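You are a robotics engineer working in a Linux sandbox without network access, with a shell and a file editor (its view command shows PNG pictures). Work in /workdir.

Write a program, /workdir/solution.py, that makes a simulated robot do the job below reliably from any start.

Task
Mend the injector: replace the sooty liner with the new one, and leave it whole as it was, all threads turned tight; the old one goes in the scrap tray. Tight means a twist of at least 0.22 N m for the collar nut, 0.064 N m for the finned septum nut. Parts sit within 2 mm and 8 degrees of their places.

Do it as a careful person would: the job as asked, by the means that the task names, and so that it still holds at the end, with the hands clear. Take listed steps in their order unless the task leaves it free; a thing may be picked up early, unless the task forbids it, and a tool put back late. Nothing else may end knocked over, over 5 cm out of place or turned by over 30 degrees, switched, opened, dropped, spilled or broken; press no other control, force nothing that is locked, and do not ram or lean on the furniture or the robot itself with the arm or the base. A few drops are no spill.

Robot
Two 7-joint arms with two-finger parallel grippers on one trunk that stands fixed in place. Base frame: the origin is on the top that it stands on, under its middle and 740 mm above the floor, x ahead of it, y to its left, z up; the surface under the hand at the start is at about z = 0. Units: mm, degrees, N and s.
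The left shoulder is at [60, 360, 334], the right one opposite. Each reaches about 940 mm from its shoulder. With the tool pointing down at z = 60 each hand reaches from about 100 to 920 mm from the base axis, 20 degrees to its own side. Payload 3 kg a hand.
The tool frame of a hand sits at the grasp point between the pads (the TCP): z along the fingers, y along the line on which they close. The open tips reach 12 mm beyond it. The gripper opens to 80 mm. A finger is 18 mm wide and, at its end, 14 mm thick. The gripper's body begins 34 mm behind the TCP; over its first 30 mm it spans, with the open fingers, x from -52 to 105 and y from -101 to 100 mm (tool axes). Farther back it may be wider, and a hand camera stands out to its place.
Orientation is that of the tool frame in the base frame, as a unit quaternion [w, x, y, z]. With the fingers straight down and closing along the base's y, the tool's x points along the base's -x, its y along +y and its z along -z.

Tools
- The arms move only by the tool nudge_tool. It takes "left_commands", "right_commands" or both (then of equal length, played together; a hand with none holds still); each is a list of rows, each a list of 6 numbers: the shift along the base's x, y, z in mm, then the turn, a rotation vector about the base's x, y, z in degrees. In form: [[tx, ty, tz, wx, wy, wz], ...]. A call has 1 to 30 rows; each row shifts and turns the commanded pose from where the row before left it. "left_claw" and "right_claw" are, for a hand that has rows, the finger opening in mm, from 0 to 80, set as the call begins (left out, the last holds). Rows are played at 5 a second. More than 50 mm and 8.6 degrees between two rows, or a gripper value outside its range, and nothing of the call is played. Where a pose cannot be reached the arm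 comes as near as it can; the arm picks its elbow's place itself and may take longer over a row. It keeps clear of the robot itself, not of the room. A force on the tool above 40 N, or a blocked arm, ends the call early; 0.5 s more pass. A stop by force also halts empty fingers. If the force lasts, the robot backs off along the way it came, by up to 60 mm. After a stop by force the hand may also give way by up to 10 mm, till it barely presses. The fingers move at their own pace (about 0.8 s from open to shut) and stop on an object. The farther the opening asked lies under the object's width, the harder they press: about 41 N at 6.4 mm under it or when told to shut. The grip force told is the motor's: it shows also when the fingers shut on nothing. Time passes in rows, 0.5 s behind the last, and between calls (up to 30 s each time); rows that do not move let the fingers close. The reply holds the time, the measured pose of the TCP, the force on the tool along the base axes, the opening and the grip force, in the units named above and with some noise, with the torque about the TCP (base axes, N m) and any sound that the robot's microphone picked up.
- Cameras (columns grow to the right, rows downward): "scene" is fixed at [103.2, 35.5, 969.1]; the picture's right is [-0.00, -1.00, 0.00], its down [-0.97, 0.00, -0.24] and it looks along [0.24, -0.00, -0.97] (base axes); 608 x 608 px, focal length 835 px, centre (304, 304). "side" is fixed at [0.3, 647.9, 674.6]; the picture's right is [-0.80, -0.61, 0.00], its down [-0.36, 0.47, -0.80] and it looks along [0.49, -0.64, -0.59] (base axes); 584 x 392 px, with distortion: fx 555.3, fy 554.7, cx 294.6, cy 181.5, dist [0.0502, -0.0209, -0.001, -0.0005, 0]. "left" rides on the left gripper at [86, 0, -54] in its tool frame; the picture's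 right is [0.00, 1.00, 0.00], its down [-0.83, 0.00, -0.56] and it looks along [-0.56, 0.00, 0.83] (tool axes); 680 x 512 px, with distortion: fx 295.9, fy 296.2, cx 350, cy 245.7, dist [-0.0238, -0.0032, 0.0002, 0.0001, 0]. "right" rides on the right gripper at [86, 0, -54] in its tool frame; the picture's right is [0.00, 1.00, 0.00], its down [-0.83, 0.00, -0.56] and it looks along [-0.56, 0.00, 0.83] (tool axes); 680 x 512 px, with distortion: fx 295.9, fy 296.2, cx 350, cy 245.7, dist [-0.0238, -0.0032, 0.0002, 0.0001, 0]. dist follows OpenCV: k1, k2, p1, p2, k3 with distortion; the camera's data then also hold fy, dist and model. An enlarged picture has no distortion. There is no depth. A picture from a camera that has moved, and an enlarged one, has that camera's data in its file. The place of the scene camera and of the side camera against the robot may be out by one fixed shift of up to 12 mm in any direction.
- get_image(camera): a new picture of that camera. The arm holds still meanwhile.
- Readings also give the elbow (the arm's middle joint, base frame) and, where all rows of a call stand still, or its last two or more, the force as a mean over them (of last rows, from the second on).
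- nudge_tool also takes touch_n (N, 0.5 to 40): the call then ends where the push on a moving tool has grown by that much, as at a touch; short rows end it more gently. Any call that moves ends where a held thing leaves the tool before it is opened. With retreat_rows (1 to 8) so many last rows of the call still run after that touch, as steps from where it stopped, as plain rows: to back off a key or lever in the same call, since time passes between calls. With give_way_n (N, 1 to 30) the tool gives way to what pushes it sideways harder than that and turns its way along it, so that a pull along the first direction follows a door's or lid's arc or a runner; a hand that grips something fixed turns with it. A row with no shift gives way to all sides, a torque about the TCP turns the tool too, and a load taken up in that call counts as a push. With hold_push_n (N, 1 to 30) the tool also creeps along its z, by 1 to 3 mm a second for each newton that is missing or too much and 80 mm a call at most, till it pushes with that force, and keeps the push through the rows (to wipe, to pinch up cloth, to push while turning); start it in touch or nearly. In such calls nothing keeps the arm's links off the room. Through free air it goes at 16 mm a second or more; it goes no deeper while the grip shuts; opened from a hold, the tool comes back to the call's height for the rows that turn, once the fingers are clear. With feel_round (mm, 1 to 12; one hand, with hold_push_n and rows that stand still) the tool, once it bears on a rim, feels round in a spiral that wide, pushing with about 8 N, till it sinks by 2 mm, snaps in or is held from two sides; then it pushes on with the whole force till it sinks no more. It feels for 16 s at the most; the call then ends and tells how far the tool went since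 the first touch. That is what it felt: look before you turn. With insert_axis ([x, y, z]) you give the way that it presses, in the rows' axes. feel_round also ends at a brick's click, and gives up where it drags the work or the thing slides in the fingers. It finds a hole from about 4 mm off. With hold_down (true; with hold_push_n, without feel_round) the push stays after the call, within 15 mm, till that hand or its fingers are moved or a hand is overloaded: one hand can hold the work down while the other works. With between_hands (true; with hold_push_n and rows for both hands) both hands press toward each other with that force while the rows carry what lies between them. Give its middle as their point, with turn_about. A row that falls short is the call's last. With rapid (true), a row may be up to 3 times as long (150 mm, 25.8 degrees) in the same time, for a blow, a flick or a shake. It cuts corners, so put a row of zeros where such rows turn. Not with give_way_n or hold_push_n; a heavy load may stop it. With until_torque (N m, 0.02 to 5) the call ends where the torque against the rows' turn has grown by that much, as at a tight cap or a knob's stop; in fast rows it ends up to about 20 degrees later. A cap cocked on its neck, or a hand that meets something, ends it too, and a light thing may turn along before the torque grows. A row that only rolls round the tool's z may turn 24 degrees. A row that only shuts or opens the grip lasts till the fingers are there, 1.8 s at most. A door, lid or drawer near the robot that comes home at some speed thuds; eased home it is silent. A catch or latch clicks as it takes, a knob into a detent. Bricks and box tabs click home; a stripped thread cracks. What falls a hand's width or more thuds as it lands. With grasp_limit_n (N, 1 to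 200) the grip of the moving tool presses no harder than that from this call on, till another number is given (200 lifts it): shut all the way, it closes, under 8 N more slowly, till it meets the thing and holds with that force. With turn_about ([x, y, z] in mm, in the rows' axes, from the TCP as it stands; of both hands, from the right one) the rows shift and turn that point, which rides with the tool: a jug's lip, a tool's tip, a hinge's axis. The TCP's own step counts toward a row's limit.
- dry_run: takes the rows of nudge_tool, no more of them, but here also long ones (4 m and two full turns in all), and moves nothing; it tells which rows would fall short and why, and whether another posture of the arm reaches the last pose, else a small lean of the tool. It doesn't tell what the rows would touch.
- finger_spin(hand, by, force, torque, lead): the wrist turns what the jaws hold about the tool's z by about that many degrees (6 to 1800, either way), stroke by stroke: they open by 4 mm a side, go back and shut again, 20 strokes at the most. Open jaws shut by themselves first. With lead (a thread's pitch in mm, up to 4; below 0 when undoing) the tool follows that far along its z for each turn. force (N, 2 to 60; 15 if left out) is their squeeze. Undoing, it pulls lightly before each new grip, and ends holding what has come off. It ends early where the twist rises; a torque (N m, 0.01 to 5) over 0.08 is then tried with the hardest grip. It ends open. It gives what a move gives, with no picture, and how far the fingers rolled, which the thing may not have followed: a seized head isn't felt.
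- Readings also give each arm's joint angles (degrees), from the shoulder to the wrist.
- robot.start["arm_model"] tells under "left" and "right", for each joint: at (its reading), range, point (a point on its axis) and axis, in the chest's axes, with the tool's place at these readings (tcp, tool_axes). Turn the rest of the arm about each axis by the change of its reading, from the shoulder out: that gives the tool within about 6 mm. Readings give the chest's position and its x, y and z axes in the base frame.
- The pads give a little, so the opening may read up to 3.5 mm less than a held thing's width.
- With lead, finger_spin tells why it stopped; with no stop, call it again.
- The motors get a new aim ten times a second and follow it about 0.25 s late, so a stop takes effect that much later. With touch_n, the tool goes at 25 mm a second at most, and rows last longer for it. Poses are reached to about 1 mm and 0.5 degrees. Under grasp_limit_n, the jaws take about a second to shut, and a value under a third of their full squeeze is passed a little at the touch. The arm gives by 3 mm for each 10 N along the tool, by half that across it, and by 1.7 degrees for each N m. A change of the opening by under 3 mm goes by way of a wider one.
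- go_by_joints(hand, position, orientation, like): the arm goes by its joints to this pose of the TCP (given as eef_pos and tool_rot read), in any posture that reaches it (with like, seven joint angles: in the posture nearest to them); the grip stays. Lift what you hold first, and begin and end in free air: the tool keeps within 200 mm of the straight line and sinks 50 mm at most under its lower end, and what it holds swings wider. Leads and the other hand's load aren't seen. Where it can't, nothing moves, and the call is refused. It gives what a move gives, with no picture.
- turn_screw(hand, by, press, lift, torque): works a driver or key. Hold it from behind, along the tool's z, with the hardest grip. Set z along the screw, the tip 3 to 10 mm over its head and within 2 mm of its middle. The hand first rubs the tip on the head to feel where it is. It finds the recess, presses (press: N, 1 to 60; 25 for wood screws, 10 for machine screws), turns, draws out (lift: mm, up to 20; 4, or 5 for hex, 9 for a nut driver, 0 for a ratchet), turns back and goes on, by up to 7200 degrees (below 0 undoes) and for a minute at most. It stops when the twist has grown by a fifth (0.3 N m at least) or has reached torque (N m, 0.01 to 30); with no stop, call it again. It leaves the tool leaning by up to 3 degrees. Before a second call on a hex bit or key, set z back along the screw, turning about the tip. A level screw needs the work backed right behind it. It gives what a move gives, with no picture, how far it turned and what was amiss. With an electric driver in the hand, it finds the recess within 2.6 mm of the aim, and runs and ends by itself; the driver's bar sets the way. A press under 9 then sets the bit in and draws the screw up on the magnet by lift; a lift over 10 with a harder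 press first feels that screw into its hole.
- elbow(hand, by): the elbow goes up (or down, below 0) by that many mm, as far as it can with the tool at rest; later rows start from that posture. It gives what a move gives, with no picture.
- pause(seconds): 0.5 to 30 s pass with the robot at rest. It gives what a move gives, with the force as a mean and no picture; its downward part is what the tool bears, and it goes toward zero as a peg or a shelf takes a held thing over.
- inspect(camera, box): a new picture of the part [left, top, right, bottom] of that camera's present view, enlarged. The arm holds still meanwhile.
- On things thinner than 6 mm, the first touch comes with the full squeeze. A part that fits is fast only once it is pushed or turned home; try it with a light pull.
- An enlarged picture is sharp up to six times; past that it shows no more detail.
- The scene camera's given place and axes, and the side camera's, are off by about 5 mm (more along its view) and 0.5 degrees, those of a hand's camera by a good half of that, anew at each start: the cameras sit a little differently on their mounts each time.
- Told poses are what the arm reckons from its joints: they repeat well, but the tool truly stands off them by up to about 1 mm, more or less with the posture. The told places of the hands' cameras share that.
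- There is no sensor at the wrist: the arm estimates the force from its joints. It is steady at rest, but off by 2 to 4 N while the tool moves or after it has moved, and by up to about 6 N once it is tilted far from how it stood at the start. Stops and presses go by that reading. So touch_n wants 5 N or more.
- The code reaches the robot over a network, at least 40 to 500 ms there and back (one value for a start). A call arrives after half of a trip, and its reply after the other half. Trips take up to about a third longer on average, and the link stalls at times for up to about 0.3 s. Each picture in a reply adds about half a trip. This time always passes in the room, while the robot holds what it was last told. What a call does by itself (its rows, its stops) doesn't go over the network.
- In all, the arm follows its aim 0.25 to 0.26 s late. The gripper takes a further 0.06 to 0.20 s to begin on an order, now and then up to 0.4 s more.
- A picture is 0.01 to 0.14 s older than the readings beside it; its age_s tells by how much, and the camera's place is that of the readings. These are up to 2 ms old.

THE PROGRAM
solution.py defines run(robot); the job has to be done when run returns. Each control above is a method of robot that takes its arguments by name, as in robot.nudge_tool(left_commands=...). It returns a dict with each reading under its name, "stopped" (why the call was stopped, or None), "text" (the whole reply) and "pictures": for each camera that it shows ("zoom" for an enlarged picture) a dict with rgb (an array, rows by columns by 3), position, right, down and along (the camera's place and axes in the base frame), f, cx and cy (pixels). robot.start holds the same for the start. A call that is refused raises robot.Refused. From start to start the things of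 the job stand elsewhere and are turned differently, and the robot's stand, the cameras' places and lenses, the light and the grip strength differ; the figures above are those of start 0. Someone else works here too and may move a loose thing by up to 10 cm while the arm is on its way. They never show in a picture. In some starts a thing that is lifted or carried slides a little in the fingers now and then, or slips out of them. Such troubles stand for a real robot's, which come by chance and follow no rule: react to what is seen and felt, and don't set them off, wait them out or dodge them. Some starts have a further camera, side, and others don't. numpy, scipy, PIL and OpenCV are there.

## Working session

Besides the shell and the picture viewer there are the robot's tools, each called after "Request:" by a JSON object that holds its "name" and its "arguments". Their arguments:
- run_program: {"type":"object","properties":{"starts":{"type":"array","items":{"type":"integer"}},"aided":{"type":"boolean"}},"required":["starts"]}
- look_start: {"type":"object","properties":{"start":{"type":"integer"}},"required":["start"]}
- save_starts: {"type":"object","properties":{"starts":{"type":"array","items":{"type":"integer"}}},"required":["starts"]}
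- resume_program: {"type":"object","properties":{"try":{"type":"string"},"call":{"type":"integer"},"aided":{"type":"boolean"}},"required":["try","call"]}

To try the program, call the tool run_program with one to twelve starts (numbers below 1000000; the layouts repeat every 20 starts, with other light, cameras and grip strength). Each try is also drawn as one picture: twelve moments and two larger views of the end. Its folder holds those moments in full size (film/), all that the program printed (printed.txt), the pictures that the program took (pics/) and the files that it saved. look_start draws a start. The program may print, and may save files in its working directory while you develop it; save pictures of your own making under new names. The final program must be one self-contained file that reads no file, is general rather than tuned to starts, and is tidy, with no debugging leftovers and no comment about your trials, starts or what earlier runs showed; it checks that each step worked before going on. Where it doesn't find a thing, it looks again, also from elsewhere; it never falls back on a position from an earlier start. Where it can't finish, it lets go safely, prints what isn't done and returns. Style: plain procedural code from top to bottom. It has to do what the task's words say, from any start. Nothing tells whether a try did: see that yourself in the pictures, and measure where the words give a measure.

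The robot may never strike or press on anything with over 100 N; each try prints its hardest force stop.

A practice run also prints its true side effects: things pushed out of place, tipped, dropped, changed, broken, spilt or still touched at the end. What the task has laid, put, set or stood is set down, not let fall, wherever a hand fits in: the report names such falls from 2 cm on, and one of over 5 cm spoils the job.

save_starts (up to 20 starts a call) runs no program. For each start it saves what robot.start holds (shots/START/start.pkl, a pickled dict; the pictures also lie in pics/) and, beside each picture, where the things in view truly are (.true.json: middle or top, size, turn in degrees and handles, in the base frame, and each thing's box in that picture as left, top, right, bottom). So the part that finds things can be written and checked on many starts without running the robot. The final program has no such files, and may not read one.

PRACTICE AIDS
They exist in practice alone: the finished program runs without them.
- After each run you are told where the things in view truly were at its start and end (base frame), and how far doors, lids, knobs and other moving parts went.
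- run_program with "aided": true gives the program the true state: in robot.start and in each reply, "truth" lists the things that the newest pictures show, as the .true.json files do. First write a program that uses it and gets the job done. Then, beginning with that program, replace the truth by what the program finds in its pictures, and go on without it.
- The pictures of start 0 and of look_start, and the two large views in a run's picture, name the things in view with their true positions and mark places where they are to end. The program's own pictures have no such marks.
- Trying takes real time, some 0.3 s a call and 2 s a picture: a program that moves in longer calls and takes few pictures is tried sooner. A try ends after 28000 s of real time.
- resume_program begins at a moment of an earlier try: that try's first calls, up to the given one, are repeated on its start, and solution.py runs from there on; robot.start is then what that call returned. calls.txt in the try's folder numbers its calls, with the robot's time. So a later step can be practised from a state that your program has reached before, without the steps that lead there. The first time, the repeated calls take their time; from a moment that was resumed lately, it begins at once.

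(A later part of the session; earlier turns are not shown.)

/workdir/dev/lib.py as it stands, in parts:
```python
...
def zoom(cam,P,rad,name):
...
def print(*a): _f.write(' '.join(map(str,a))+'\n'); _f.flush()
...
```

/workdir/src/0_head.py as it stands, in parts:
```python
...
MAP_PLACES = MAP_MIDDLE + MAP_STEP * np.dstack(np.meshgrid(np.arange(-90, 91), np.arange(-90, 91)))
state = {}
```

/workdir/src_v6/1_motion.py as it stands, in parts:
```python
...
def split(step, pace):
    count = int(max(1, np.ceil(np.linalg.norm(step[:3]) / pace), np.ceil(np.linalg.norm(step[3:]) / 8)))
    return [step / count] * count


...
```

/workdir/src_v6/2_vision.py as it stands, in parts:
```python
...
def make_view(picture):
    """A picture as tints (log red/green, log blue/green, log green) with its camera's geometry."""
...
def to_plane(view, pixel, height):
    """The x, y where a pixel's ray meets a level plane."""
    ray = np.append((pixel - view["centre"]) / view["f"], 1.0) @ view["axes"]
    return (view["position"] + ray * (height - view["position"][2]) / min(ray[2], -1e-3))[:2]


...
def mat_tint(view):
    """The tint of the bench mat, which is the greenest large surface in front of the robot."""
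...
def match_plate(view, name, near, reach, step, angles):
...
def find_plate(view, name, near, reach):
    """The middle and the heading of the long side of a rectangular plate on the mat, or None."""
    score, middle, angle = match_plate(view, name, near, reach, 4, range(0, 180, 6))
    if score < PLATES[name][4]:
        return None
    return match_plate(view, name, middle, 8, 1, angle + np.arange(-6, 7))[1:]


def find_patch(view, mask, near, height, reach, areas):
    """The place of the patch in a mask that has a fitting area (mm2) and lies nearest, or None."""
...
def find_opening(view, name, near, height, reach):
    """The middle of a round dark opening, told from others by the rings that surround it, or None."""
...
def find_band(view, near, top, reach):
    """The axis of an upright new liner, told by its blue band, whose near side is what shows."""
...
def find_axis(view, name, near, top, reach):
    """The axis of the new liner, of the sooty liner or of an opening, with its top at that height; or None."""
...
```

Request:
{"name": "run_program", "arguments": {"starts": [1000,1001,1002,1003,1004,1005,1006,1007,1008,1009,1010,1011]}}

```text
start 1000: the program ran to its end; ended at 365 s after 244 calls; force stops 0; side effects: none; picture: runs/057_start1000/film.png
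truly, at the start (base frame, mm): injector base middle [385.0, 111.0, 42.0], turned -110.0 degrees; liner middle [348.0, 290.0, 47.0], turned -90.0 degrees; injector head middle [385.0, 111.0, 102.0], turned -110.0 degrees; collar nut middle [385.0, 111.0, 83.0], turned -110.0 degrees; finned septum nut middle [385.0, 111.0, 123.0], turned -110.0 degrees; heat guard middle [385.0, 111.0, 77.0], turned -110.0 degrees; scrap tray top [327.0, -129.0, 4.0], turned -74.0 degrees; injector leaflet middle [601.0, 98.0, 133.0], turned -83.0 degrees; purple glove carton middle [630.0, -285.0, 35.0], turned -96.0 degrees; green wipes box middle [630.0, 485.0, 40.0], turned -82.0 degrees; scrap tray middle [327.0, -129.0, 11.0], turned -74.0 degrees; new liner stand middle [340.0, 290.0, 21.0], turned -90.0 degrees
truly, at the end (base frame, mm): injector base middle [385.0, 111.0, 42.0], turned -110.0 degrees; liner middle [384.0, 111.0, 61.0], turned -100.0 degrees; injector head middle [384.0, 111.0, 102.0], turned -112.0 degrees; collar nut middle [385.0, 111.0, 83.0], turned -110.0 degrees; finned septum nut middle [384.0, 111.0, 123.0], turned -112.0 degrees; heat guard middle [385.0, 111.0, 77.0], turned -110.0 degrees; sooty liner middle [325.0, -128.0, 8.0], turned 1.0 degrees; scrap tray top [328.0, -131.0, 4.0], turned -73.0 degrees; green wipes box middle [630.0, 485.0, 40.0], turned -82.0 degrees
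The injector is mended.

start 1001: the program ran to its end; ended at 435 s after 244 calls; force stops 0; side effects: none; picture: runs/057_start1001/film.png
truly, at the start (base frame, mm): injector base middle [240.0, 44.0, 42.0], turned -70.0 degrees; liner middle [332.0, 220.0, 47.0], turned -88.0 degrees; collar nut middle [240.0, 44.0, 83.0], turned -70.0 degrees; finned septum nut middle [240.0, 44.0, 123.0], turned -70.0 degrees; heat guard middle [240.0, 44.0, 77.0], turned -70.0 degrees; scrap tray top [322.0, -175.0, 4.0], turned -122.0 degrees; injector leaflet middle [593.0, 50.0, 133.0], turned -101.0 degrees; purple glove carton middle [630.0, -335.0, 35.0], turned -96.0 degrees; scrap tray middle [322.0, -175.0, 11.0], turned -122.0 degrees; new liner stand middle [324.0, 220.0, 21.0], turned -88.0 degrees; green wipes box middle [630.0, 435.0, 40.0], turned -82.0 degrees
truly, at the end (base frame, mm): injector base middle [240.0, 43.0, 42.0], turned -70.0 degrees; liner middle [240.0, 43.0, 61.0], turned -92.0 degrees; collar nut middle [240.0, 43.0, 83.0], turned -59.0 degrees; finned septum nut middle [241.0, 43.0, 123.0], turned -71.0 degrees; heat guard middle [240.0, 43.0, 77.0], turned -70.0 degrees; sooty liner middle [324.0, -174.0, 8.0], turned -34.0 degrees; scrap tray top [321.0, -177.0, 4.0], turned -122.0 degrees; purple glove carton middle [630.0, -335.0, 35.0], turned -96.0 degrees; green wipes box middle [630.0, 435.0, 40.0], turned -82.0 degrees
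The injector is mended.

start 1002: the program ran to its end; ended at 373 s after 253 calls; force stops 0; side effects: none; picture: runs/057_start1002/film.png
truly, at the start (base frame, mm): injector base middle [276.0, 74.0, 42.0], turned -116.0 degrees; liner middle [294.0, 261.0, 47.0], turned -77.0 degrees; collar nut middle [276.0, 74.0, 83.0], turned -116.0 degrees; finned septum nut middle [276.0, 74.0, 123.0], turned -116.0 degrees; heat guard middle [276.0, 74.0, 77.0], turned -116.0 degrees; scrap tray top [266.0, -115.0, 4.0], turned -101.0 degrees; injector leaflet middle [571.0, 119.0, 133.0], turned -88.0 degrees; purple glove carton middle [580.0, -285.0, 35.0], turned -96.0 degrees; green wipes box middle [580.0, 485.0, 40.0], turned -82.0 degrees; new liner stand middle [286.0, 259.0, 21.0], turned -77.0 degrees
truly, at the end (base frame, mm): injector base middle [275.0, 73.0, 42.0], turned -116.0 degrees; liner middle [275.0, 73.0, 61.0], turned -92.0 degrees; collar nut middle [275.0, 73.0, 83.0], turned -111.0 degrees; finned septum nut middle [275.0, 73.0, 123.0], turned -117.0 degrees; heat guard middle [275.0, 73.0, 77.0], turned -108.0 degrees; sooty liner middle [270.0, -114.0, 8.0], turned -15.0 degrees; scrap tray top [267.0, -115.0, 4.0], turned -101.0 degrees; green wipes box middle [580.0, 485.0, 40.0], turned -82.0 degrees; purple glove carton middle [580.0, -285.0, 35.0], turned -96.0 degrees
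The injector is mended.

start 1003: the program ran to its end; ended at 368 s after 244 calls; force stops 0; side effects: none; picture: runs/057_start1003/film.png
truly, at the start (base frame, mm): injector base middle [334.0, 61.0, 42.0], turned -94.0 degrees; liner middle [229.0, 225.0, 47.0], turned -90.0 degrees; collar nut middle [334.0, 61.0, 83.0], turned -94.0 degrees; finned septum nut middle [334.0, 61.0, 123.0], turned -94.0 degrees; heat guard middle [334.0, 61.0, 77.0], turned -94.0 degrees; scrap tray top [239.0, -138.0, 4.0], turned -121.0 degrees; green wipes box middle [530.0, 435.0, 40.0], turned -82.0 degrees; injector leaflet middle [520.0, 3.0, 133.0], turned -86.0 degrees; purple glove carton middle [530.0, -335.0, 35.0], turned -96.0 degrees; new liner stand middle [221.0, 225.0, 21.0], turned -90.0 degrees; scrap tray middle [239.0, -138.0, 11.0], turned -121.0 degrees
truly, at the end (base frame, mm): injector base middle [333.0, 60.0, 42.0], turned -94.0 degrees; collar nut middle [333.0, 60.0, 83.0], turned -86.0 degrees; finned septum nut middle [333.0, 61.0, 123.0], turned -95.0 degrees; heat guard middle [333.0, 60.0, 77.0], turned -95.0 degrees; sooty liner middle [239.0, -135.0, 8.0], turned -34.0 degrees; scrap tray top [238.0, -139.0, 4.0], turned -121.0 degrees; green wipes box middle [530.0, 435.0, 40.0], turned -82.0 degrees; purple glove carton middle [530.0, -335.0, 35.0], turned -96.0 degrees
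truly, parts that move: white mailer right inner wall turns from 90 (shut) to 0 (open) degrees: 0 at the start, 0 to 0 on the way, 0 at the end
The injector is mended.

start 1004: the program ran to its end; ended at 462 s after 246 calls; force stops 0; side effects: none; picture: runs/057_start1004/film.png
truly, at the start (base frame, mm): injector base middle [350.0, -13.0, 42.0], turned -65.0 degrees; liner middle [288.0, 182.0, 47.0], turned -89.0 degrees; collar nut middle [350.0, -13.0, 83.0], turned -65.0 degrees; finned septum nut middle [350.0, -13.0, 123.0], turned -65.0 degrees; heat guard middle [350.0, -13.0, 77.0], turned -65.0 degrees; scrap tray top [269.0, -203.0, 4.0], turned -96.0 degrees; injector leaflet middle [569.0, 13.0, 133.0], turned -93.0 degrees; purple glove carton middle [580.0, -385.0, 35.0], turned -96.0 degrees
truly, at the end (base frame, mm): injector base middle [349.0, -13.0, 42.0], turned -65.0 degrees; liner middle [348.0, -12.0, 61.0], turned -147.0 degrees; collar nut middle [349.0, -13.0, 83.0], turned -65.0 degrees; finned septum nut middle [348.0, -12.0, 123.0], turned -66.0 degrees; heat guard middle [349.0, -13.0, 77.0], turned -65.0 degrees; sooty liner middle [267.0, -202.0, 8.0], turned -6.0 degrees; scrap tray top [269.0, -205.0, 4.0], turned -96.0 degrees; purple glove carton middle [580.0, -385.0, 35.0], turned -96.0 degrees; green wipes box middle [580.0, 385.0, 40.0], turned -82.0 degrees
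The injector is mended.

start 1005: the program ran to its end; ended at 446 s after 244 calls; force stops 0; side effects: none; picture: runs/057_start1005/film.png
truly, at the start (base frame, mm): injector base middle [332.0, -74.0, 42.0], turned -49.0 degrees; liner middle [339.0, 118.0, 47.0], turned -74.0 degrees; collar nut middle [332.0, -74.0, 83.0], turned -49.0 degrees; finned septum nut middle [332.0, -74.0, 123.0], turned -49.0 degrees; heat guard middle [332.0, -74.0, 77.0], turned -49.0 degrees; scrap tray top [348.0, -262.0, 4.0], turned -103.0 degrees; injector leaflet middle [604.0, -18.0, 133.0], turned -86.0 degrees; purple glove carton middle [630.0, -435.0, 35.0], turned -96.0 degrees; green wipes box middle [630.0, 335.0, 40.0], turned -82.0 degrees; new liner stand middle [331.0, 116.0, 21.0], turned -74.0 degrees; scrap tray middle [348.0, -262.0, 11.0], turned -103.0 degrees
truly, at the end (base frame, mm): injector base middle [332.0, -75.0, 42.0], turned -49.0 degrees; liner middle [332.0, -75.0, 61.0], turned -89.0 degrees; collar nut middle [332.0, -75.0, 83.0], turned -40.0 degrees; finned septum nut middle [332.0, -75.0, 123.0], turned -50.0 degrees; heat guard middle [332.0, -75.0, 77.0], turned -49.0 degrees; sooty liner middle [349.0, -259.0, 8.0], turned -11.0 degrees; scrap tray top [348.0, -265.0, 4.0], turned -102.0 degrees; purple glove carton middle [630.0, -435.0, 35.0], turned -96.0 degrees; centrifuge lid middle [648.0, 850.0, 328.0], turned to -0.0 degrees (shut 0.0, open 98.0)
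truly, parts that move: centrifuge lid turns from 0 (shut) to 98 (open) degrees: -0 at the start, -0 to -0 on the way, -0 at the end
The injector is mended.

start 1006: the program ran to its end; ended at 432 s after 247 calls; force stops 0; side effects: none; picture: runs/057_start1006/film.png
truly, at the start (base frame, mm): injector base middle [248.0, 70.0, 42.0], turned -128.0 degrees; finned septum nut middle [248.0, 70.0, 123.0], turned -128.0 degrees; heat guard middle [248.0, 70.0, 77.0], turned -128.0 degrees; scrap tray top [203.0, -150.0, 4.0], turned -86.0 degrees; green wipes box middle [480.0, 435.0, 40.0], turned -82.0 degrees; injector leaflet middle [464.0, 57.0, 133.0], turned -87.0 degrees; purple glove carton middle [480.0, -335.0, 35.0], turned -96.0 degrees; new liner stand middle [190.0, 240.0, 21.0], turned -90.0 degrees
truly, at the end (base frame, mm): injector base middle [248.0, 69.0, 42.0], turned -128.0 degrees; collar nut middle [248.0, 69.0, 83.0], turned -117.0 degrees; finned septum nut middle [248.0, 68.0, 123.0], turned -129.0 degrees; heat guard middle [248.0, 69.0, 77.0], turned -128.0 degrees; sooty liner middle [201.0, -150.0, 8.0], turned -145.0 degrees; scrap tray top [204.0, -152.0, 4.0], turned -85.0 degrees; green wipes box middle [480.0, 435.0, 40.0], turned -82.0 degrees; purple glove carton middle [480.0, -335.0, 35.0], turned -96.0 degrees; centrifuge stop key middle [352.0, 854.0, 166.0], slid to -0.0 (shut 0.0, open 2.0)
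truly, parts that move: centrifuge stop key slides from 0 (shut) to 2 (open) mm: -0 at the start, -0 to -0 on the way, -0 at the end
The injector is mended.

start 1007: the program ran to its end; ended at 223 s after 168 calls; force stops 0; side effects: none; picture: runs/057_start1007/film.png
truly, at the start (base frame, mm): injector base middle [327.0, 116.0, 42.0], turned -118.0 degrees; liner middle [304.0, 278.0, 47.0], turned -88.0 degrees; finned septum nut middle [327.0, 116.0, 123.0], turned -118.0 degrees; heat guard middle [327.0, 116.0, 77.0], turned -118.0 degrees; scrap tray top [287.0, -90.0, 4.0], turned -80.0 degrees; green wipes box middle [580.0, 485.0, 40.0], turned -82.0 degrees; injector leaflet middle [555.0, 99.0, 133.0], turned -95.0 degrees; new liner stand middle [296.0, 278.0, 21.0], turned -88.0 degrees; purple glove carton middle [580.0, -285.0, 35.0], turned -96.0 degrees; scrap tray middle [287.0, -90.0, 11.0], turned -80.0 degrees
truly, at the end (base frame, mm): injector base middle [326.0, 115.0, 42.0], turned -117.0 degrees; liner middle [326.0, 116.0, 61.0], turned -136.0 degrees; injector head middle [410.0, 60.0, 22.0], turned -178.0 degrees; collar nut middle [411.0, 60.0, 9.0], turned -149.0 degrees; finned septum nut middle [410.0, 60.0, 43.0], turned -178.0 degrees; heat guard middle [409.0, 230.0, 37.0], turned -169.0 degrees; sooty liner middle [286.0, -80.0, 8.0], turned -1.0 degrees; scrap tray top [288.0, -92.0, 4.0], turned -80.0 degrees; new liner stand middle [296.0, 278.0, 21.0], turned -88.0 degrees; injector leaflet middle [555.0, 99.0, 133.0], turned -95.0 degrees; green wipes box middle [580.0, 485.0, 40.0], turned -82.0 degrees
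Stopped: can't find the new liner in its stand. Not done: fit the new liner, fit the head, tighten the collar nut, tighten the septum nut, fit the guard, move the hands clear.

start 1008: the program ran to its end; ended at 385 s after 244 calls; force stops 0; side effects: none; picture: runs/057_start1008/film.png
truly, at the start (base frame, mm): injector base middle [284.0, 65.0, 42.0], turned -150.0 degrees; liner middle [353.0, 262.0, 47.0], turned -63.0 degrees; collar nut middle [284.0, 65.0, 83.0], turned -150.0 degrees; finned septum nut middle [284.0, 65.0, 123.0], turned -150.0 degrees; heat guard middle [284.0, 65.0, 77.0], turned -150.0 degrees; scrap tray top [345.0, -124.0, 4.0], turned -109.0 degrees; injector leaflet middle [621.0, 173.0, 133.0], turned -90.0 degrees; purple glove carton middle [630.0, -285.0, 35.0], turned -96.0 degrees; green wipes box middle [630.0, 485.0, 40.0], turned -82.0 degrees; new liner stand middle [346.0, 259.0, 21.0], turned -63.0 degrees
truly, at the end (base frame, mm): injector base middle [283.0, 65.0, 42.0], turned -149.0 degrees; liner middle [283.0, 65.0, 61.0], turned -67.0 degrees; collar nut middle [283.0, 65.0, 83.0], turned -139.0 degrees; finned septum nut middle [283.0, 65.0, 123.0], turned -150.0 degrees; heat guard middle [283.0, 65.0, 77.0], turned -149.0 degrees; sooty liner middle [345.0, -122.0, 8.0], turned 164.0 degrees; scrap tray top [344.0, -127.0, 4.0], turned -109.0 degrees; green wipes box middle [630.0, 485.0, 40.0], turned -82.0 degrees
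The injector is mended.

start 1009: the program ran to its end; ended at 375 s after 244 calls; force stops 0; side effects: none; picture: runs/057_start1009/film.png
truly, at the start (base frame, mm): injector base middle [320.0, 96.0, 42.0], turned -111.0 degrees; liner middle [335.0, 274.0, 47.0], turned -93.0 degrees; collar nut middle [320.0, 96.0, 83.0], turned -111.0 degrees; finned septum nut middle [320.0, 96.0, 123.0], turned -111.0 degrees; heat guard middle [320.0, 96.0, 77.0], turned -111.0 degrees; scrap tray top [342.0, -89.0, 4.0], turned -88.0 degrees; purple glove carton middle [630.0, -285.0, 35.0], turned -96.0 degrees; green wipes box middle [630.0, 485.0, 40.0], turned -82.0 degrees; injector leaflet middle [591.0, 158.0, 133.0], turned -93.0 degrees; new liner stand middle [327.0, 275.0, 21.0], turned -93.0 degrees; scrap tray middle [342.0, -89.0, 11.0], turned -88.0 degrees
truly, at the end (base frame, mm): injector base middle [320.0, 95.0, 42.0], turned -112.0 degrees; liner middle [320.0, 95.0, 61.0], turned -101.0 degrees; collar nut middle [320.0, 95.0, 83.0], turned -118.0 degrees; finned septum nut middle [319.0, 95.0, 123.0], turned -114.0 degrees; heat guard middle [320.0, 95.0, 77.0], turned -112.0 degrees; sooty liner middle [344.0, -85.0, 8.0], turned 0.0 degrees; scrap tray top [342.0, -91.0, 4.0], turned -88.0 degrees; green wipes box middle [630.0, 485.0, 40.0], turned -82.0 degrees
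The injector is mended.

start 1010: the program ran to its end; ended at 383 s after 244 calls; force stops 0; side effects: none; picture: runs/057_start1010/film.png
truly, at the start (base frame, mm): injector base middle [309.0, 67.0, 42.0], turned -60.0 degrees; liner middle [298.0, 240.0, 47.0], turned -90.0 degrees; collar nut middle [309.0, 67.0, 83.0], turned -60.0 degrees; finned septum nut middle [309.0, 67.0, 123.0], turned -60.0 degrees; heat guard middle [309.0, 67.0, 77.0], turned -60.0 degrees; scrap tray top [304.0, -121.0, 4.0], turned -97.0 degrees; green wipes box middle [580.0, 435.0, 40.0], turned -82.0 degrees; injector leaflet middle [565.0, 47.0, 133.0], turned -89.0 degrees; purple glove carton middle [580.0, -335.0, 35.0], turned -96.0 degrees; new liner stand middle [290.0, 240.0, 21.0], turned -90.0 degrees
truly, at the end (base frame, mm): injector base middle [309.0, 67.0, 42.0], turned -60.0 degrees; liner middle [310.0, 67.0, 61.0], turned -99.0 degrees; collar nut middle [309.0, 67.0, 83.0], turned -56.0 degrees; finned septum nut middle [310.0, 67.0, 123.0], turned -61.0 degrees; heat guard middle [309.0, 67.0, 77.0], turned -60.0 degrees; sooty liner middle [299.0, -118.0, 8.0], turned -137.0 degrees; scrap tray top [305.0, -125.0, 4.0], turned -97.0 degrees; purple glove carton middle [580.0, -335.0, 35.0], turned -96.0 degrees; green wipes box middle [580.0, 435.0, 40.0], turned -82.0 degrees
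The injector is mended.

start 1011: the program ran to its end; ended at 390 s after 265 calls; force stops 1, the hardest at 40 N; side effects: none; picture: runs/057_start1011/film.png
truly, at the start (base frame, mm): injector base middle [198.0, -42.0, 42.0], turned -123.0 degrees; liner middle [234.0, 130.0, 47.0], turned -91.0 degrees; collar nut middle [198.0, -42.0, 83.0], turned -123.0 degrees; finned septum nut middle [198.0, -42.0, 123.0], turned -123.0 degrees; heat guard middle [198.0, -42.0, 77.0], turned -123.0 degrees; scrap tray top [234.0, -248.0, 4.0], turned -79.0 degrees; injector leaflet middle [502.0, -107.0, 133.0], turned -84.0 degrees; purple glove carton middle [530.0, -435.0, 35.0], turned -96.0 degrees; scrap tray middle [234.0, -248.0, 11.0], turned -79.0 degrees
truly, at the end (base frame, mm): injector base middle [198.0, -43.0, 42.0], turned -123.0 degrees; liner middle [198.0, -43.0, 61.0], turned -96.0 degrees; collar nut middle [198.0, -43.0, 83.0], turned -103.0 degrees; finned septum nut middle [198.0, -43.0, 123.0], turned -124.0 degrees; heat guard middle [198.0, -43.0, 77.0], turned -120.0 degrees; sooty liner middle [234.0, -249.0, 8.0], turned -179.0 degrees; scrap tray top [234.0, -249.0, 4.0], turned -79.0 degrees; purple glove carton middle [530.0, -435.0, 35.0], turned -96.0 degrees; green wipes box middle [530.0, 335.0, 40.0], turned -82.0 degrees
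The injector is mended.
```

```bash
cd /workdir; sed -n '135,170p' runs/057_start1007/calls.txt | cut -c1-200; ls runs/057_start1007/pics | grep png | tail -14; cat dev/pic.py
```

```text
135 187.7 s nudge_tool
136 189.0 s nudge_tool
137 190.6 s nudge_tool
138 191.6 s nudge_tool
139 191.7 s inspect
140 192.0 s inspect
141 193.7 s nudge_tool
142 193.8 s inspect
143 193.9 s inspect
144 194.9 s nudge_tool
145 196.5 s nudge_tool
146 197.3 s nudge_tool
147 198.4 s nudge_tool
148 201.6 s nudge_tool
149 202.8 s nudge_tool
150 203.8 s nudge_tool
151 205.5 s nudge_tool
152 205.6 s inspect
153 205.8 s inspect
154 207.7 s nudge_tool
155 207.8 s inspect
156 210.6 s nudge_tool
157 210.6 s inspect
158 212.7 s nudge_tool
159 212.7 s dry_run
160 213.9 s nudge_tool
161 214.0 s inspect
162 214.3 s inspect
163 216.1 s nudge_tool
164 216.2 s inspect
165 219.0 s nudge_tool
166 219.1 s inspect
167 220.1 s nudge_tool
168 222.6 s nudge_tool
155_zoom.png
156_zoom.png
167_zoom.png
168_zoom.png
170_zoom.png
171_zoom.png
181_zoom.png
182_zoom.png
184_zoom.png
186_zoom.png
191_zoom.png
192_zoom.png
194_zoom.png
196_zoom.png
import sys; sys.path.insert(0,'/workdir/dev')
from vz import *
# pic.py cols width run:idx,idx ...
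ims=[]
for a in sys.argv[3:]:
    d,ix=a.split(':'); L=logs('/workdir/runs/'+d)
    for i in ix.split(','):
        m=L[int(i)]['pic']['rgb'].copy(); m=cv2.resize(m,(680,512)); cv2.putText(m,d+':'+i,(5,20),0,.7,(255,255,0),2); ims.append(m)
grid(ims,int(sys.argv[1]),int(sys.argv[2]))
```

```bash
cd /workdir && grep -n -i "stop\|force" runs/057_start1011/calls.txt | cut -c1-220 | head -20; wc -l runs/057_start1011/calls.txt; head -5 runs/057_start1011/calls.txt | cut -c1-300
```

```text
265 runs/057_start1011/calls.txt
1 0.1 s inspect
2 2.5 s nudge_tool
3 6.2 s nudge_tool
4 7.0 s nudge_tool
5 10.9 s nudge_tool
```

```bash
cd /workdir && python3 - <<'E'
import cv2,numpy as np
ims=[cv2.resize(cv2.imread(f'runs/057_start1007/pics/{i}_zoom.png'),(680,512)) for i in (181,182,184,186)]
cv2.imwrite('pics/a.png',np.vstack([np.hstack(ims[:2]),np.hstack(ims[2:])]))
E
cat runs/057_start1007/pics/182_zoom.json
```

```text
{"position": [301.8, 74.0, 221.4], "right": [-0.8766, 0.4812, -0.0002], "down": [0.3991, 0.7271, 0.5586], "along": [0.269, 0.4896, -0.8294], "f": 1473.3, "cx": 354.9, "cy": 479.8, "age_s": 0.044}
```

View /workdir/pics/a.png

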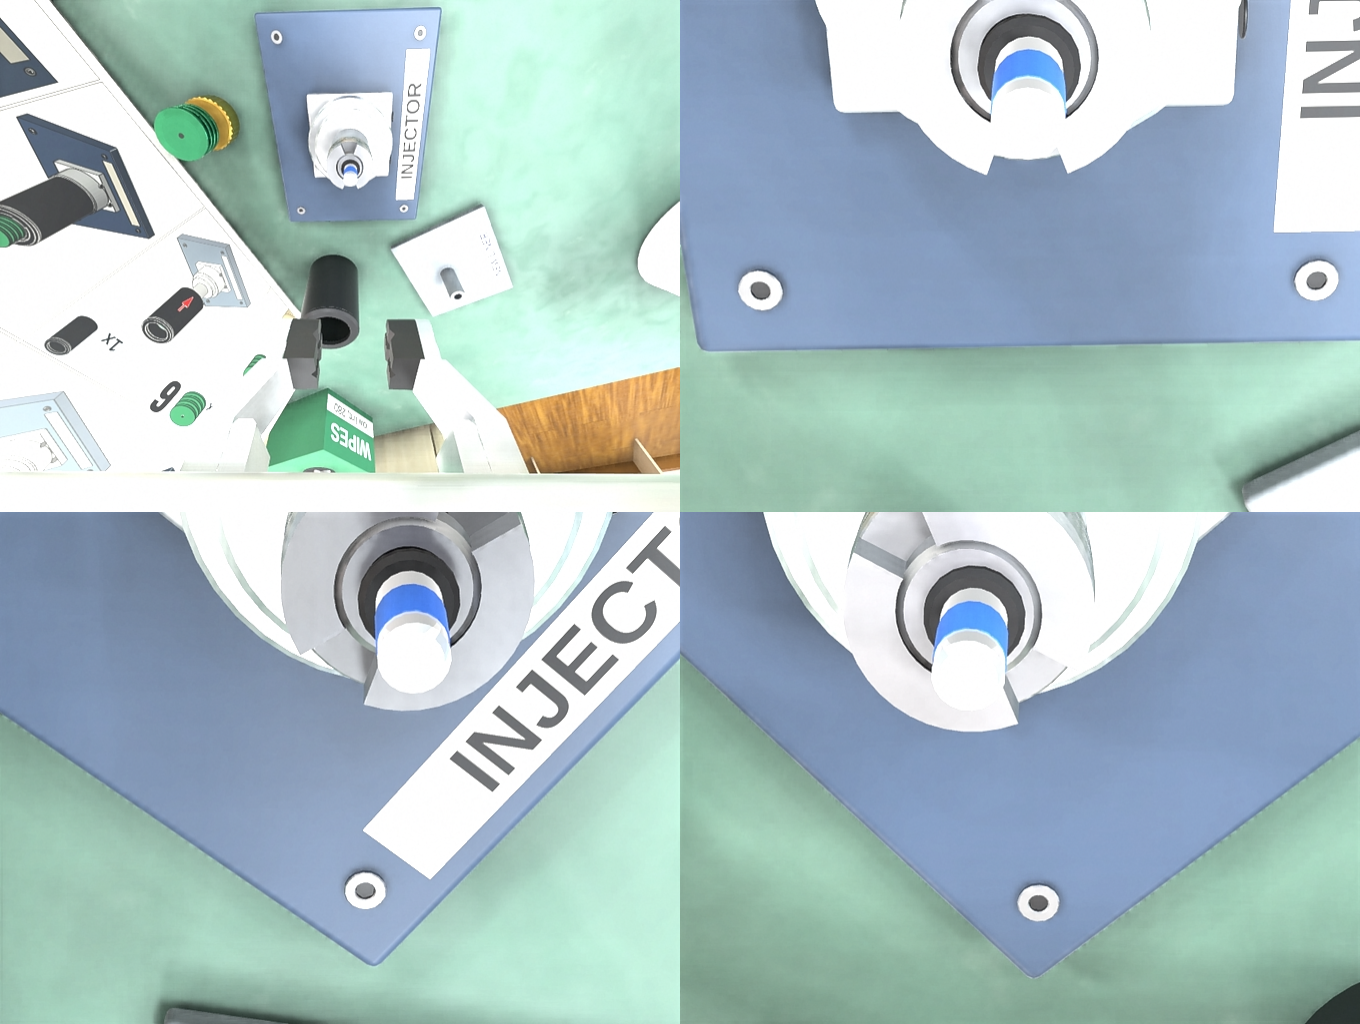

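View /workdir/runs/057_start1011/film.png

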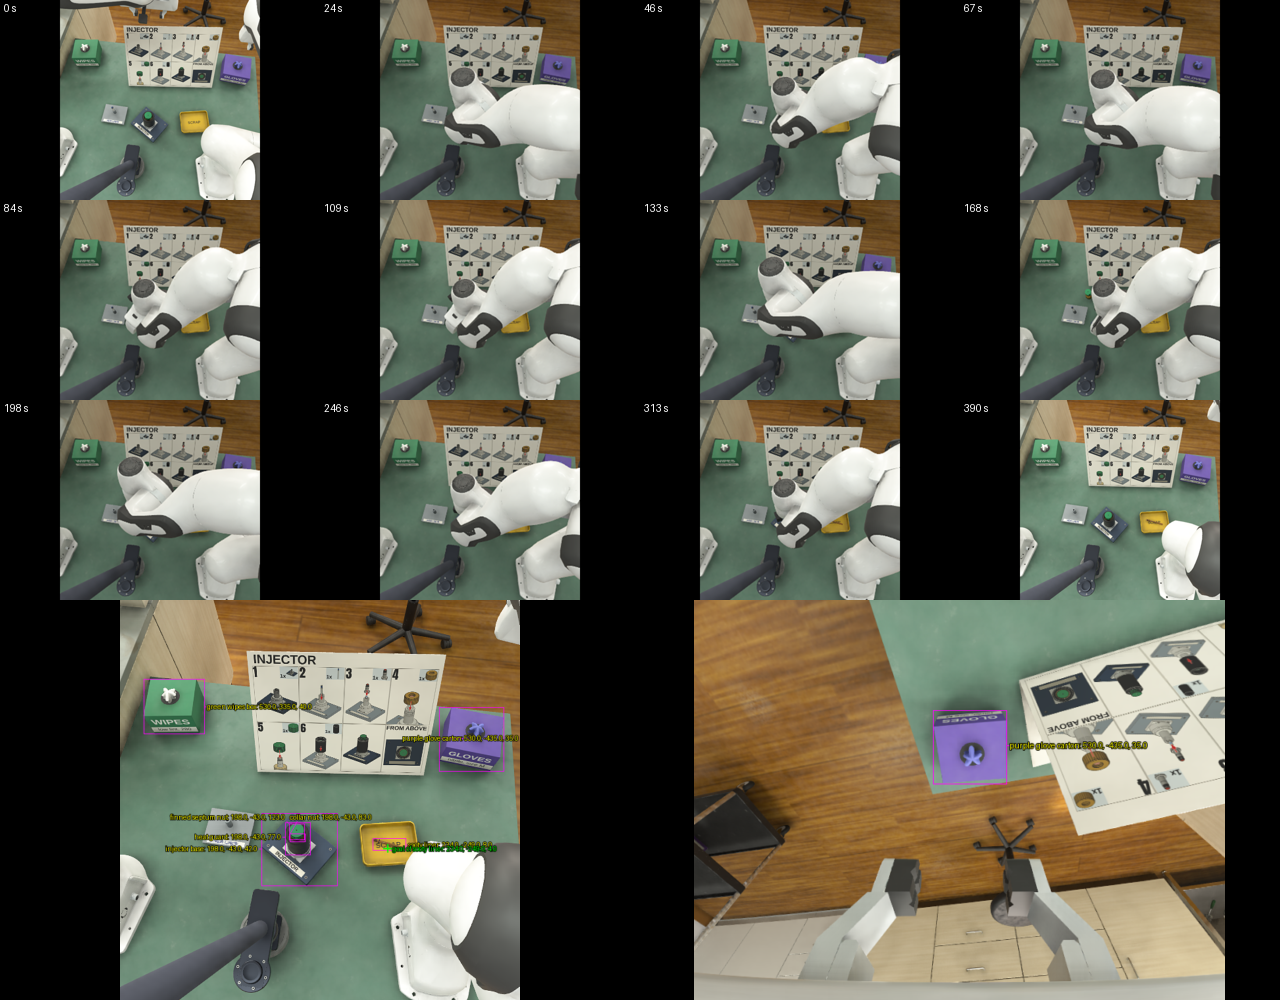

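```bash
cd /workdir && cat > dev/off.py <<'E'
import sys,json,glob,cv2,numpy as np
sys.path.insert(0,'/workdir')
S={}
exec(''.join(open(f).read() for f in sorted(glob.glob('/workdir/src/*.py'))),S)
globals().update(S)
state['bare']=np.zeros(MAP_PLACES.shape[:2],bool)
def load(run,n):
    p=json.load(open(f'/workdir/runs/{run}/pics/{n}.json')); p['rgb']=cv2.imread(f'/workdir/runs/{run}/pics/{n}.png')[...,::-1].copy(); return make_view(p)
E
python3 - <<'E'
exec(open('/workdir/dev/off.py').read())
run='057_start1007'
names=sorted([f.split('/')[-1][:-4] for f in glob.glob(f'/workdir/runs/{run}/pics/*zoom.png')],key=lambda s:int(s.split('_')[0]))
print(names)
v=load(run,names[1]); mat=mat_tint(v); print('mat',mat)
for n in names[1:]:
    v=load(run,n); v['tint']-=mat
    if v['f']<400:
        s=match_plate(v,'injector',np.array([327.,116]),150,4,range(0,180,6))
        print(n,'plate',round(float(s[0]),2),find_plate(v,'injector',np.array([327.,116]),150), np.round(v['position']))
    else:
        print(n,'   band',find_band(v,np.array([327.,116]),100,30))
E
```

```text
['001_zoom', '008_zoom', '009_zoom', '011_zoom', '014_zoom', '016_zoom', '019_zoom', '021_zoom', '023_zoom', '028_zoom', '029_zoom', '031_zoom', '051_zoom', '052_zoom', '101_zoom', '102_zoom', '124_zoom', '125_zoom', '134_zoom', '137_zoom', '141_zoom', '150_zoom', '155_zoom', '156_zoom', '167_zoom', '168_zoom', '170_zoom', '171_zoom', '181_zoom', '182_zoom', '184_zoom', '186_zoom', '191_zoom', '192_zoom', '194_zoom', '196_zoom']
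mat [-0.22821537 -0.09330205  5.4466224 ]
008_zoom plate 0.56 (array([325., 116.]), 62.0) [310.  83. 270.]
009_zoom    band None
011_zoom    band None
014_zoom    band None
016_zoom    band None
019_zoom    band None
021_zoom    band [326.44463981 129.78466216]
023_zoom    band None
028_zoom plate 0.56 (array([325., 113.]), 62.0) [297.  68. 244.]
029_zoom    band None
031_zoom plate 0.51 (array([326., 113.]), 63.0) [297.  68. 244.]
051_zoom plate 0.61 (array([326., 114.]), 62.0) [300.  70. 245.]
052_zoom    band None
101_zoom plate 0.61 (array([325., 115.]), 62.0) [300.  74. 245.]
102_zoom    band None
124_zoom plate 0.68 (array([326., 116.]), 63.0) [300.  74. 221.]
125_zoom    band None
134_zoom plate 0.36 None [ 277. -101.  280.]
137_zoom plate 0.63 (array([332., 118.]), 63.0) [-87.   2. 882.]
141_zoom plate 0.36 None [283. -98. 279.]
150_zoom plate 0.31 None [ 295. -127.  274.]
155_zoom plate 0.3 None [262. 197. 186.]
156_zoom    band None
167_zoom plate 0.68 (array([326., 115.]), 63.0) [302.  75. 244.]
168_zoom    band None
170_zoom    band None
171_zoom    band None
181_zoom plate 0.66 (array([326., 116.]), 63.0) [302.  74. 221.]
182_zoom    band [324.39923825 112.74511741]
184_zoom    band [325.44184942 112.35582447]
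186_zoom    band [322.79010413 115.241428  ]
191_zoom plate 0.3 None [266. 199. 186.]
192_zoom    band None
194_zoom    band None
196_zoom    band None
```

```bash
cd /workdir && python3 - <<'E'
exec(open('/workdir/dev/off.py').read())
run='057_start1007'
v=load(run,'008_zoom'); mat=mat_tint(v)
for n,h in (('009_zoom',131),('029_zoom',131),('052_zoom',131),('102_zoom',131),('125_zoom',100),('170_zoom',84),('171_zoom',84),('182_zoom',100),('184_zoom',100),('186_zoom',100)):
    v=load(run,n); v['tint']-=mat
    print(n,'centre at',to_plane(v,np.array([340,256.]),h).round(1),'f',v['f'],v['centre'],v['tint'].shape, 'nut',find_opening(v,'nut',np.array([326.,116]),131,15) if h==131 else find_axis(v,'sooty liner',np.array([326.,116]),100,15) if n[:3]=='125' else find_axis(v,'bore',np.array([326.,116]),84,15) if h==84 else find_patch(v,(v['tint'][...,1]-v['tint'][...,0]>0.8)&(v['tint'][...,0]<0),np.array([326.,116]),93,30,(6,80)))
print(json.load(open(f'runs/{run}/pics/000_right.json')))
print(json.load(open(f'runs/{run}/pics/181_zoom.json')))
E
python3 - <<'E'
import cv2,numpy as np
ims=[cv2.resize(cv2.imread(f'/workdir/runs/057_start1007/pics/{i}_zoom.png'),(453,341)) for i in ('009','029','052','102','125','156','167','170','171')]
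cv2.imwrite('/workdir/pics/a.png',np.vstack([np.hstack(ims[i:i+3]) for i in (0,3,6)]))
E
```

```text
009_zoom centre at [324.8 116.4] f 1143.3 [306. 662.] (513, 680, 3) nut [324.69522455 113.56192788]
029_zoom centre at [327.3 119.6] f 1081.7 [348.6 378.1] (513, 680, 3) nut [325.29163023 113.41656287]
052_zoom centre at [328.4 121.5] f 1081.1 [348.8 389.1] (513, 680, 3) nut [325.36190584 113.44451302]
102_zoom centre at [328.2 122.5] f 1075.3 [343.3 397.5] (513, 680, 3) nut [324.18854267 112.82341355]
125_zoom centre at [330.1 123.4] f 1128.6 [356.8 423.7] (513, 680, 3) nut [324.03945037 113.02386966]
170_zoom centre at [422.2 158.9] f 645.3 [342.9 140.9] (513, 680, 3) nut None
171_zoom centre at [329.2 122.9] f 1387.8 [344.1 622.1] (513, 680, 3) nut [323.11285489 114.71007627]
182_zoom centre at [330.6 123.8] f 1473.3 [354.4 479.3] (513, 680, 3) nut [323.15274482 110.60807483]
184_zoom centre at [329.9 123.9] f 1452.0 [344.4 493.3] (513, 680, 3) nut [326.24541761 110.01595802]
186_zoom centre at [329.5 122.7] f 1452.0 [359.1 496. ] (513, 680, 3) nut [320.38384029 114.66645742]
{'position': [470.8, -51.9, 398.1], 'right': [-0.0016, 1.0, -0.0001], 'down': [0.8271, 0.0014, 0.5622], 'along': [0.5622, 0.0008, -0.8271], 'f': 295.9, 'cx': 350.0, 'cy': 245.7, 'fy': 296.2, 'dist': [-0.0238, -0.0032, 0.0002, 0.0001, 0], 'model': 'radial', 'age_s': 0.026}
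{'position': [301.5, 74.0, 221.2], 'right': [-0.8757, 0.4829, -0.0], 'down': [0.4005, 0.7262, 0.5588], 'along': [0.2698, 0.4893, -0.8293], 'f': 272.2, 'cx': 351.8, 'cy': 245.5, 'age_s': 0.031}
```

View /workdir/pics/a.png

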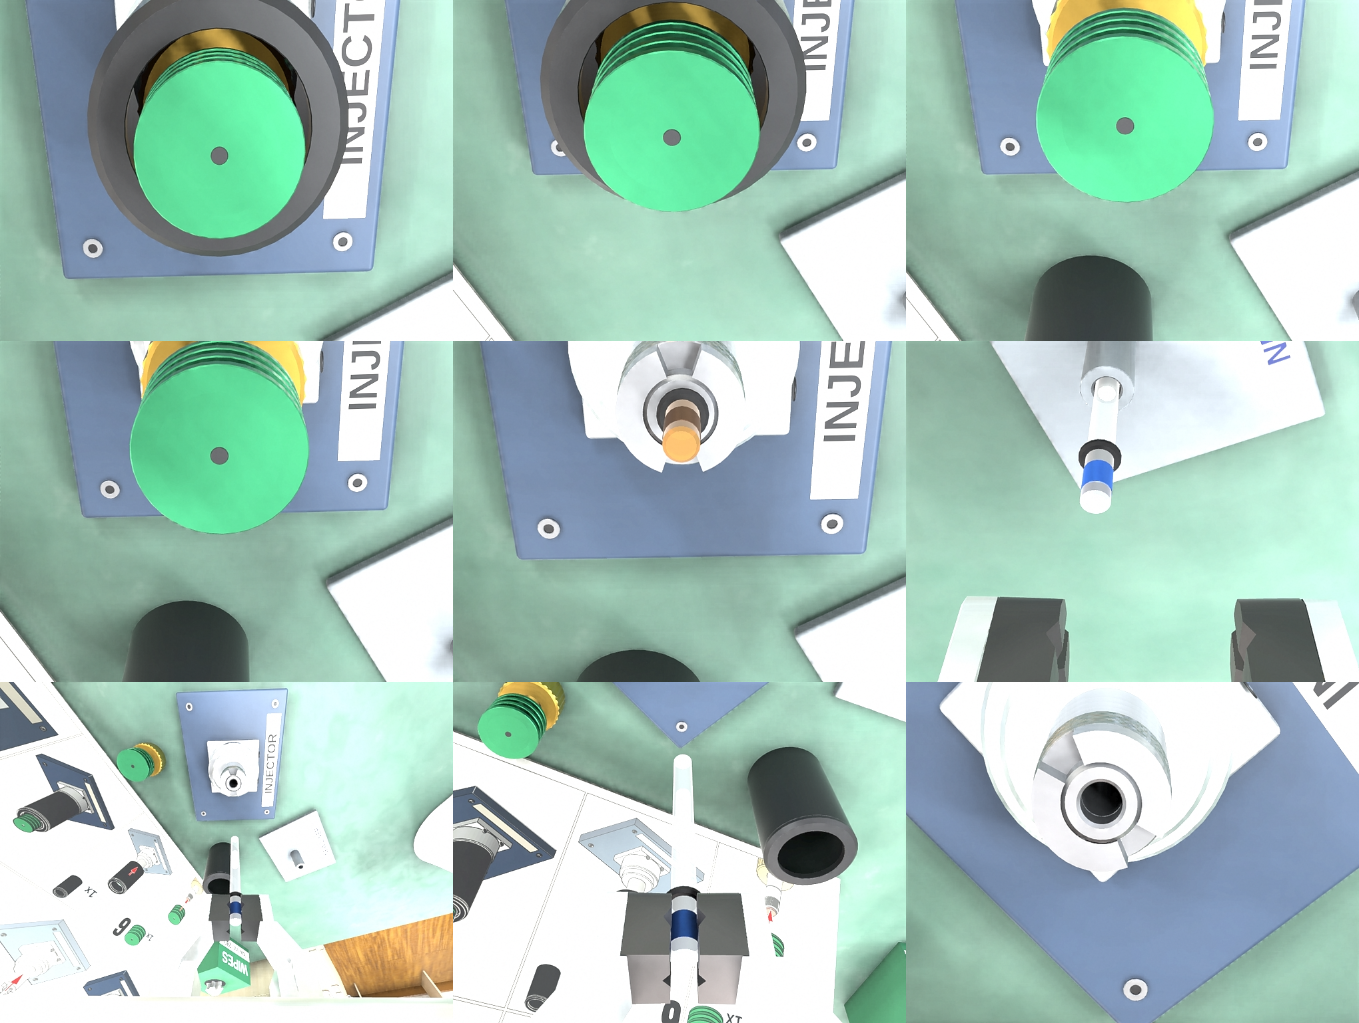

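```bash
cd /workdir && cat > dev/cal.py <<'E'
exec(open('/workdir/dev/off.py').read())
AX=np.array([[0,1,0],[-.8271,0,-.5622],[-.5622,0,.8271]])
def rot(v):
    return Rotation.from_matrix((np.linalg.inv(AX)@v['axes']).T)
def solve(rays,place,height=131,w=(4,.35,.7)):
    def misses(guess):
        gaps = [guess[:3] / w[0], guess[3:6] / w[1], [(guess[8] - height) / w[2]]]
        for origin, ray, rotation in rays:
            ray = Rotation.from_rotvec(rotation.apply(guess[3:6]), degrees=True).apply(ray / np.linalg.norm(ray))
            gaps.append(np.cross(guess[6:] - origin - rotation.apply(guess[:3]), ray) / 0.15)
        return np.concatenate(gaps)
    r=least_squares(misses, np.r_[np.zeros(6), place, height], loss="soft_l1", f_scale=2)
    return r.x,np.linalg.norm(r.fun[7:].reshape(-1,3),axis=1)*.15
def fixed(v,g):
    v=dict(v); R=rot(v); v['position']=v['position']+R.apply(g[:3]); v['axes']=Rotation.from_rotvec(R.apply(g[3:6]),degrees=True).apply(v['axes']); return v
E
python3 - <<'E'
exec(open('/workdir/dev/cal.py').read())
run='057_start1007'
mat=mat_tint(load(run,'008_zoom')); rays=[]
for n in ('011','014','016','019','021','023'):
    v=load(run,n+'_zoom'); v['tint']-=mat
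    h=find_opening(v,'nut',np.array([324.7,113.6]),131,20); print(n,h,v['position'])
    if h is not None: rays.append((v['position'],np.append(h,131)-v['position'],rot(v)))
g,res=solve(rays,[324.7,113.6]); print(g.round(2),res.round(2))
for n in ('028','051','101','124','167','181'):
    v=load(run,n+'_zoom'); v['tint']-=mat
    print(n,find_plate(fixed(v,g),'injector',np.array([326.,116]),150))
for n in ('182','184','186'):
    v=load(run,n+'_zoom'); v['tint']-=mat
    print(n,find_band(fixed(v,g),np.array([326.,116]),100,15))
E
grep -h " CAL " runs/05[456]*/log.txt runs/04[68]*/log.txt | tr -d ' ' | head -70 | paste - - 
```

```text
011 [325.12915466 113.51805837] [293.6  60.1 270.1]
014 None [420.8 122.5 270. ]
016 [324.36441252 116.97825086] [250.9 150.5 270.1]
019 [325.41617652 116.66366334] [238.5 126.8 212.4]
021 [326.20225492 113.26541421] [310.5  28.9 212.7]
023 [329.99510943 114.39207241] [408.9  99.6 213.2]
[-3.1000e+00 -1.0500e+00  9.8000e-01  1.1000e-01 -1.4000e-01 -2.7000e-01
  3.2746e+02  1.1562e+02  1.3104e+02] [0.11 0.15 0.2  0.11 0.13]
028 (array([327., 116.]), 62.0)
051 (array([329., 117.]), 62.0)
101 (array([328., 118.]), 62.0)
124 (array([329., 118.]), 63.0)
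167 (array([328., 118.]), 63.0)
181 (array([328., 118.]), 63.0)
182 [326.85294615 114.97433345]
184 [325.93358518 115.61714311]
186 [326.10449924 115.38436389]
CAL([-3.21,-2.18,3.44],[-0.06,-0.22,0.14])	CAL([-0.98,4.05,6.87],[0.31,0.03,-0.08])
CAL([2.73,-0.94,-3.22],[-0.08,0.38,-0.17])	CAL([-0.93,-0.46,3.79],[0.04,0.18,-0.02])
CAL([0.91,-1.92,-0.81],[-0.19,0.06,-0.15])	CAL([2.35,0.73,6.99],[-0.11,-0.2,-0.43])
CAL([0.43,2.47,1.53],[0.24,-0.05,-0.25])	CAL([2.88,0.94,0.27],[0.17,0.11,0.19])
CAL([3.87,0.15,-3.39],[0.16,0.04,-0.09])	CAL([-0.51,-1.4,-0.64],[0.18,0.11,-0.19])
CAL([-1.85,1.95,3.55],[0.21,0.16,0.08])	CAL([1.29,2.44,0.49],[0.09,-0.23,0.04])
CAL([3.27,0.62,-4.25],[-0.0,0.16,-0.02])	CAL([-4.55,-0.35,2.54],[0.2,0.09,-0.03])
CAL([0.68,-0.82,-1.76],[0.16,-0.32,-0.12])	CAL([-1.92,0.54,0.35],[-0.02,-0.02,0.08])
CAL([-3.15,0.7,7.99],[0.13,0.03,-0.31])	CAL([-0.96,3.02,2.55],[0.03,0.12,-0.24])
CAL([0.64,0.5,0.46],[0.14,0.16,-0.26])	CAL([2.5,-2.59,2.13],[0.01,0.32,0.01])
CAL([3.71,-2.67,-6.1],[0.02,-0.08,-0.02])	CAL([-3.07,1.08,-0.53],[-0.31,-0.24,-0.07])
CAL([-3.09,-2.65,7.06],[0.2,-0.15,-0.01])	CAL([-6.34,4.72,1.79],[0.05,0.52,-0.03])
CAL([1.31,0.57,2.89],[0.07,0.03,-0.03])	CAL([2.06,-1.1,-0.69],[0.01,0.11,0.34])
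CAL([1.05,3.04,2.97],[0.19,-0.02,0.08])	CAL([-2.04,-0.16,3.96],[-0.06,-0.02,0.06])
CAL([-1.34,-2.77,3.82],[-0.08,-0.03,0.09])	CAL([-0.15,0.51,-2.19],[0.17,-0.33,0.08])
CAL([-0.54,1.13,1.65],[-0.05,0.14,0.07])	CAL([0.3,1.6,-1.07],[-0.01,0.04,0.05])
CAL([0.35,-1.12,-1.62],[-0.09,0.31,-0.01])	CAL([0.62,-4.0,-0.23],[-0.2,0.14,-0.52])
CAL([2.28,-3.02,-1.23],[-0.02,0.19,0.11])	CAL([0.84,-2.36,-0.28],[-0.1,-0.25,-0.12])
CAL([1.82,-1.66,1.31],[0.47,0.06,-0.03])	CAL([1.48,-0.27,1.72],[-0.03,0.07,0.73])
CAL([-0.59,-0.34,4.01],[0.13,0.14,-0.15])	CAL([0.44,-1.24,-2.23],[-0.09,0.24,-0.04])
CAL([-1.27,-2.26,6.65],[0.21,-0.1,-0.05])	CAL([-0.05,0.23,-0.13],[0.05,0.15,-0.2])
CAL([-2.79,0.09,1.52],[0.21,-0.05,0.04])	CAL([0.83,-0.13,-3.81],[0.47,-0.12,-0.04])
CAL([4.1,-1.47,-1.72],[0.12,0.22,-0.09])	CAL([-0.72,-4.34,-0.56],[-0.05,0.1,0.09])
CAL([-3.12,-3.46,2.87],[0.07,0.09,-0.09])	CAL([-0.61,-1.0,3.14],[-0.16,-0.03,0.03])
CAL([4.03,1.44,1.62],[-0.05,0.12,-0.17])	CAL([-2.77,1.28,0.64],[0.39,-0.03,-0.15])
CAL([1.03,-1.08,-1.26],[-0.04,0.11,0.05])	CAL([-1.4,-0.49,-0.59],[-0.24,-0.19,0.01])
CAL([-0.44,-2.87,1.56],[0.18,0.02,0.04])	CAL([-1.52,-2.2,2.38],[-0.0,-0.23,0.2])
CAL([4.41,-0.77,-1.57],[-0.05,-0.02,-0.03])	CAL([2.35,-1.32,-3.04],[0.18,0.12,-0.01])
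CAL([0.74,1.41,-0.62],[-0.14,0.04,0.08])	CAL([2.22,-0.64,-1.73],[-0.28,-0.01,0.06])
CAL([0.71,-2.65,1.68],[-0.16,0.05,0.11])	CAL([2.91,0.58,0.87],[0.1,-0.29,-0.07])
```

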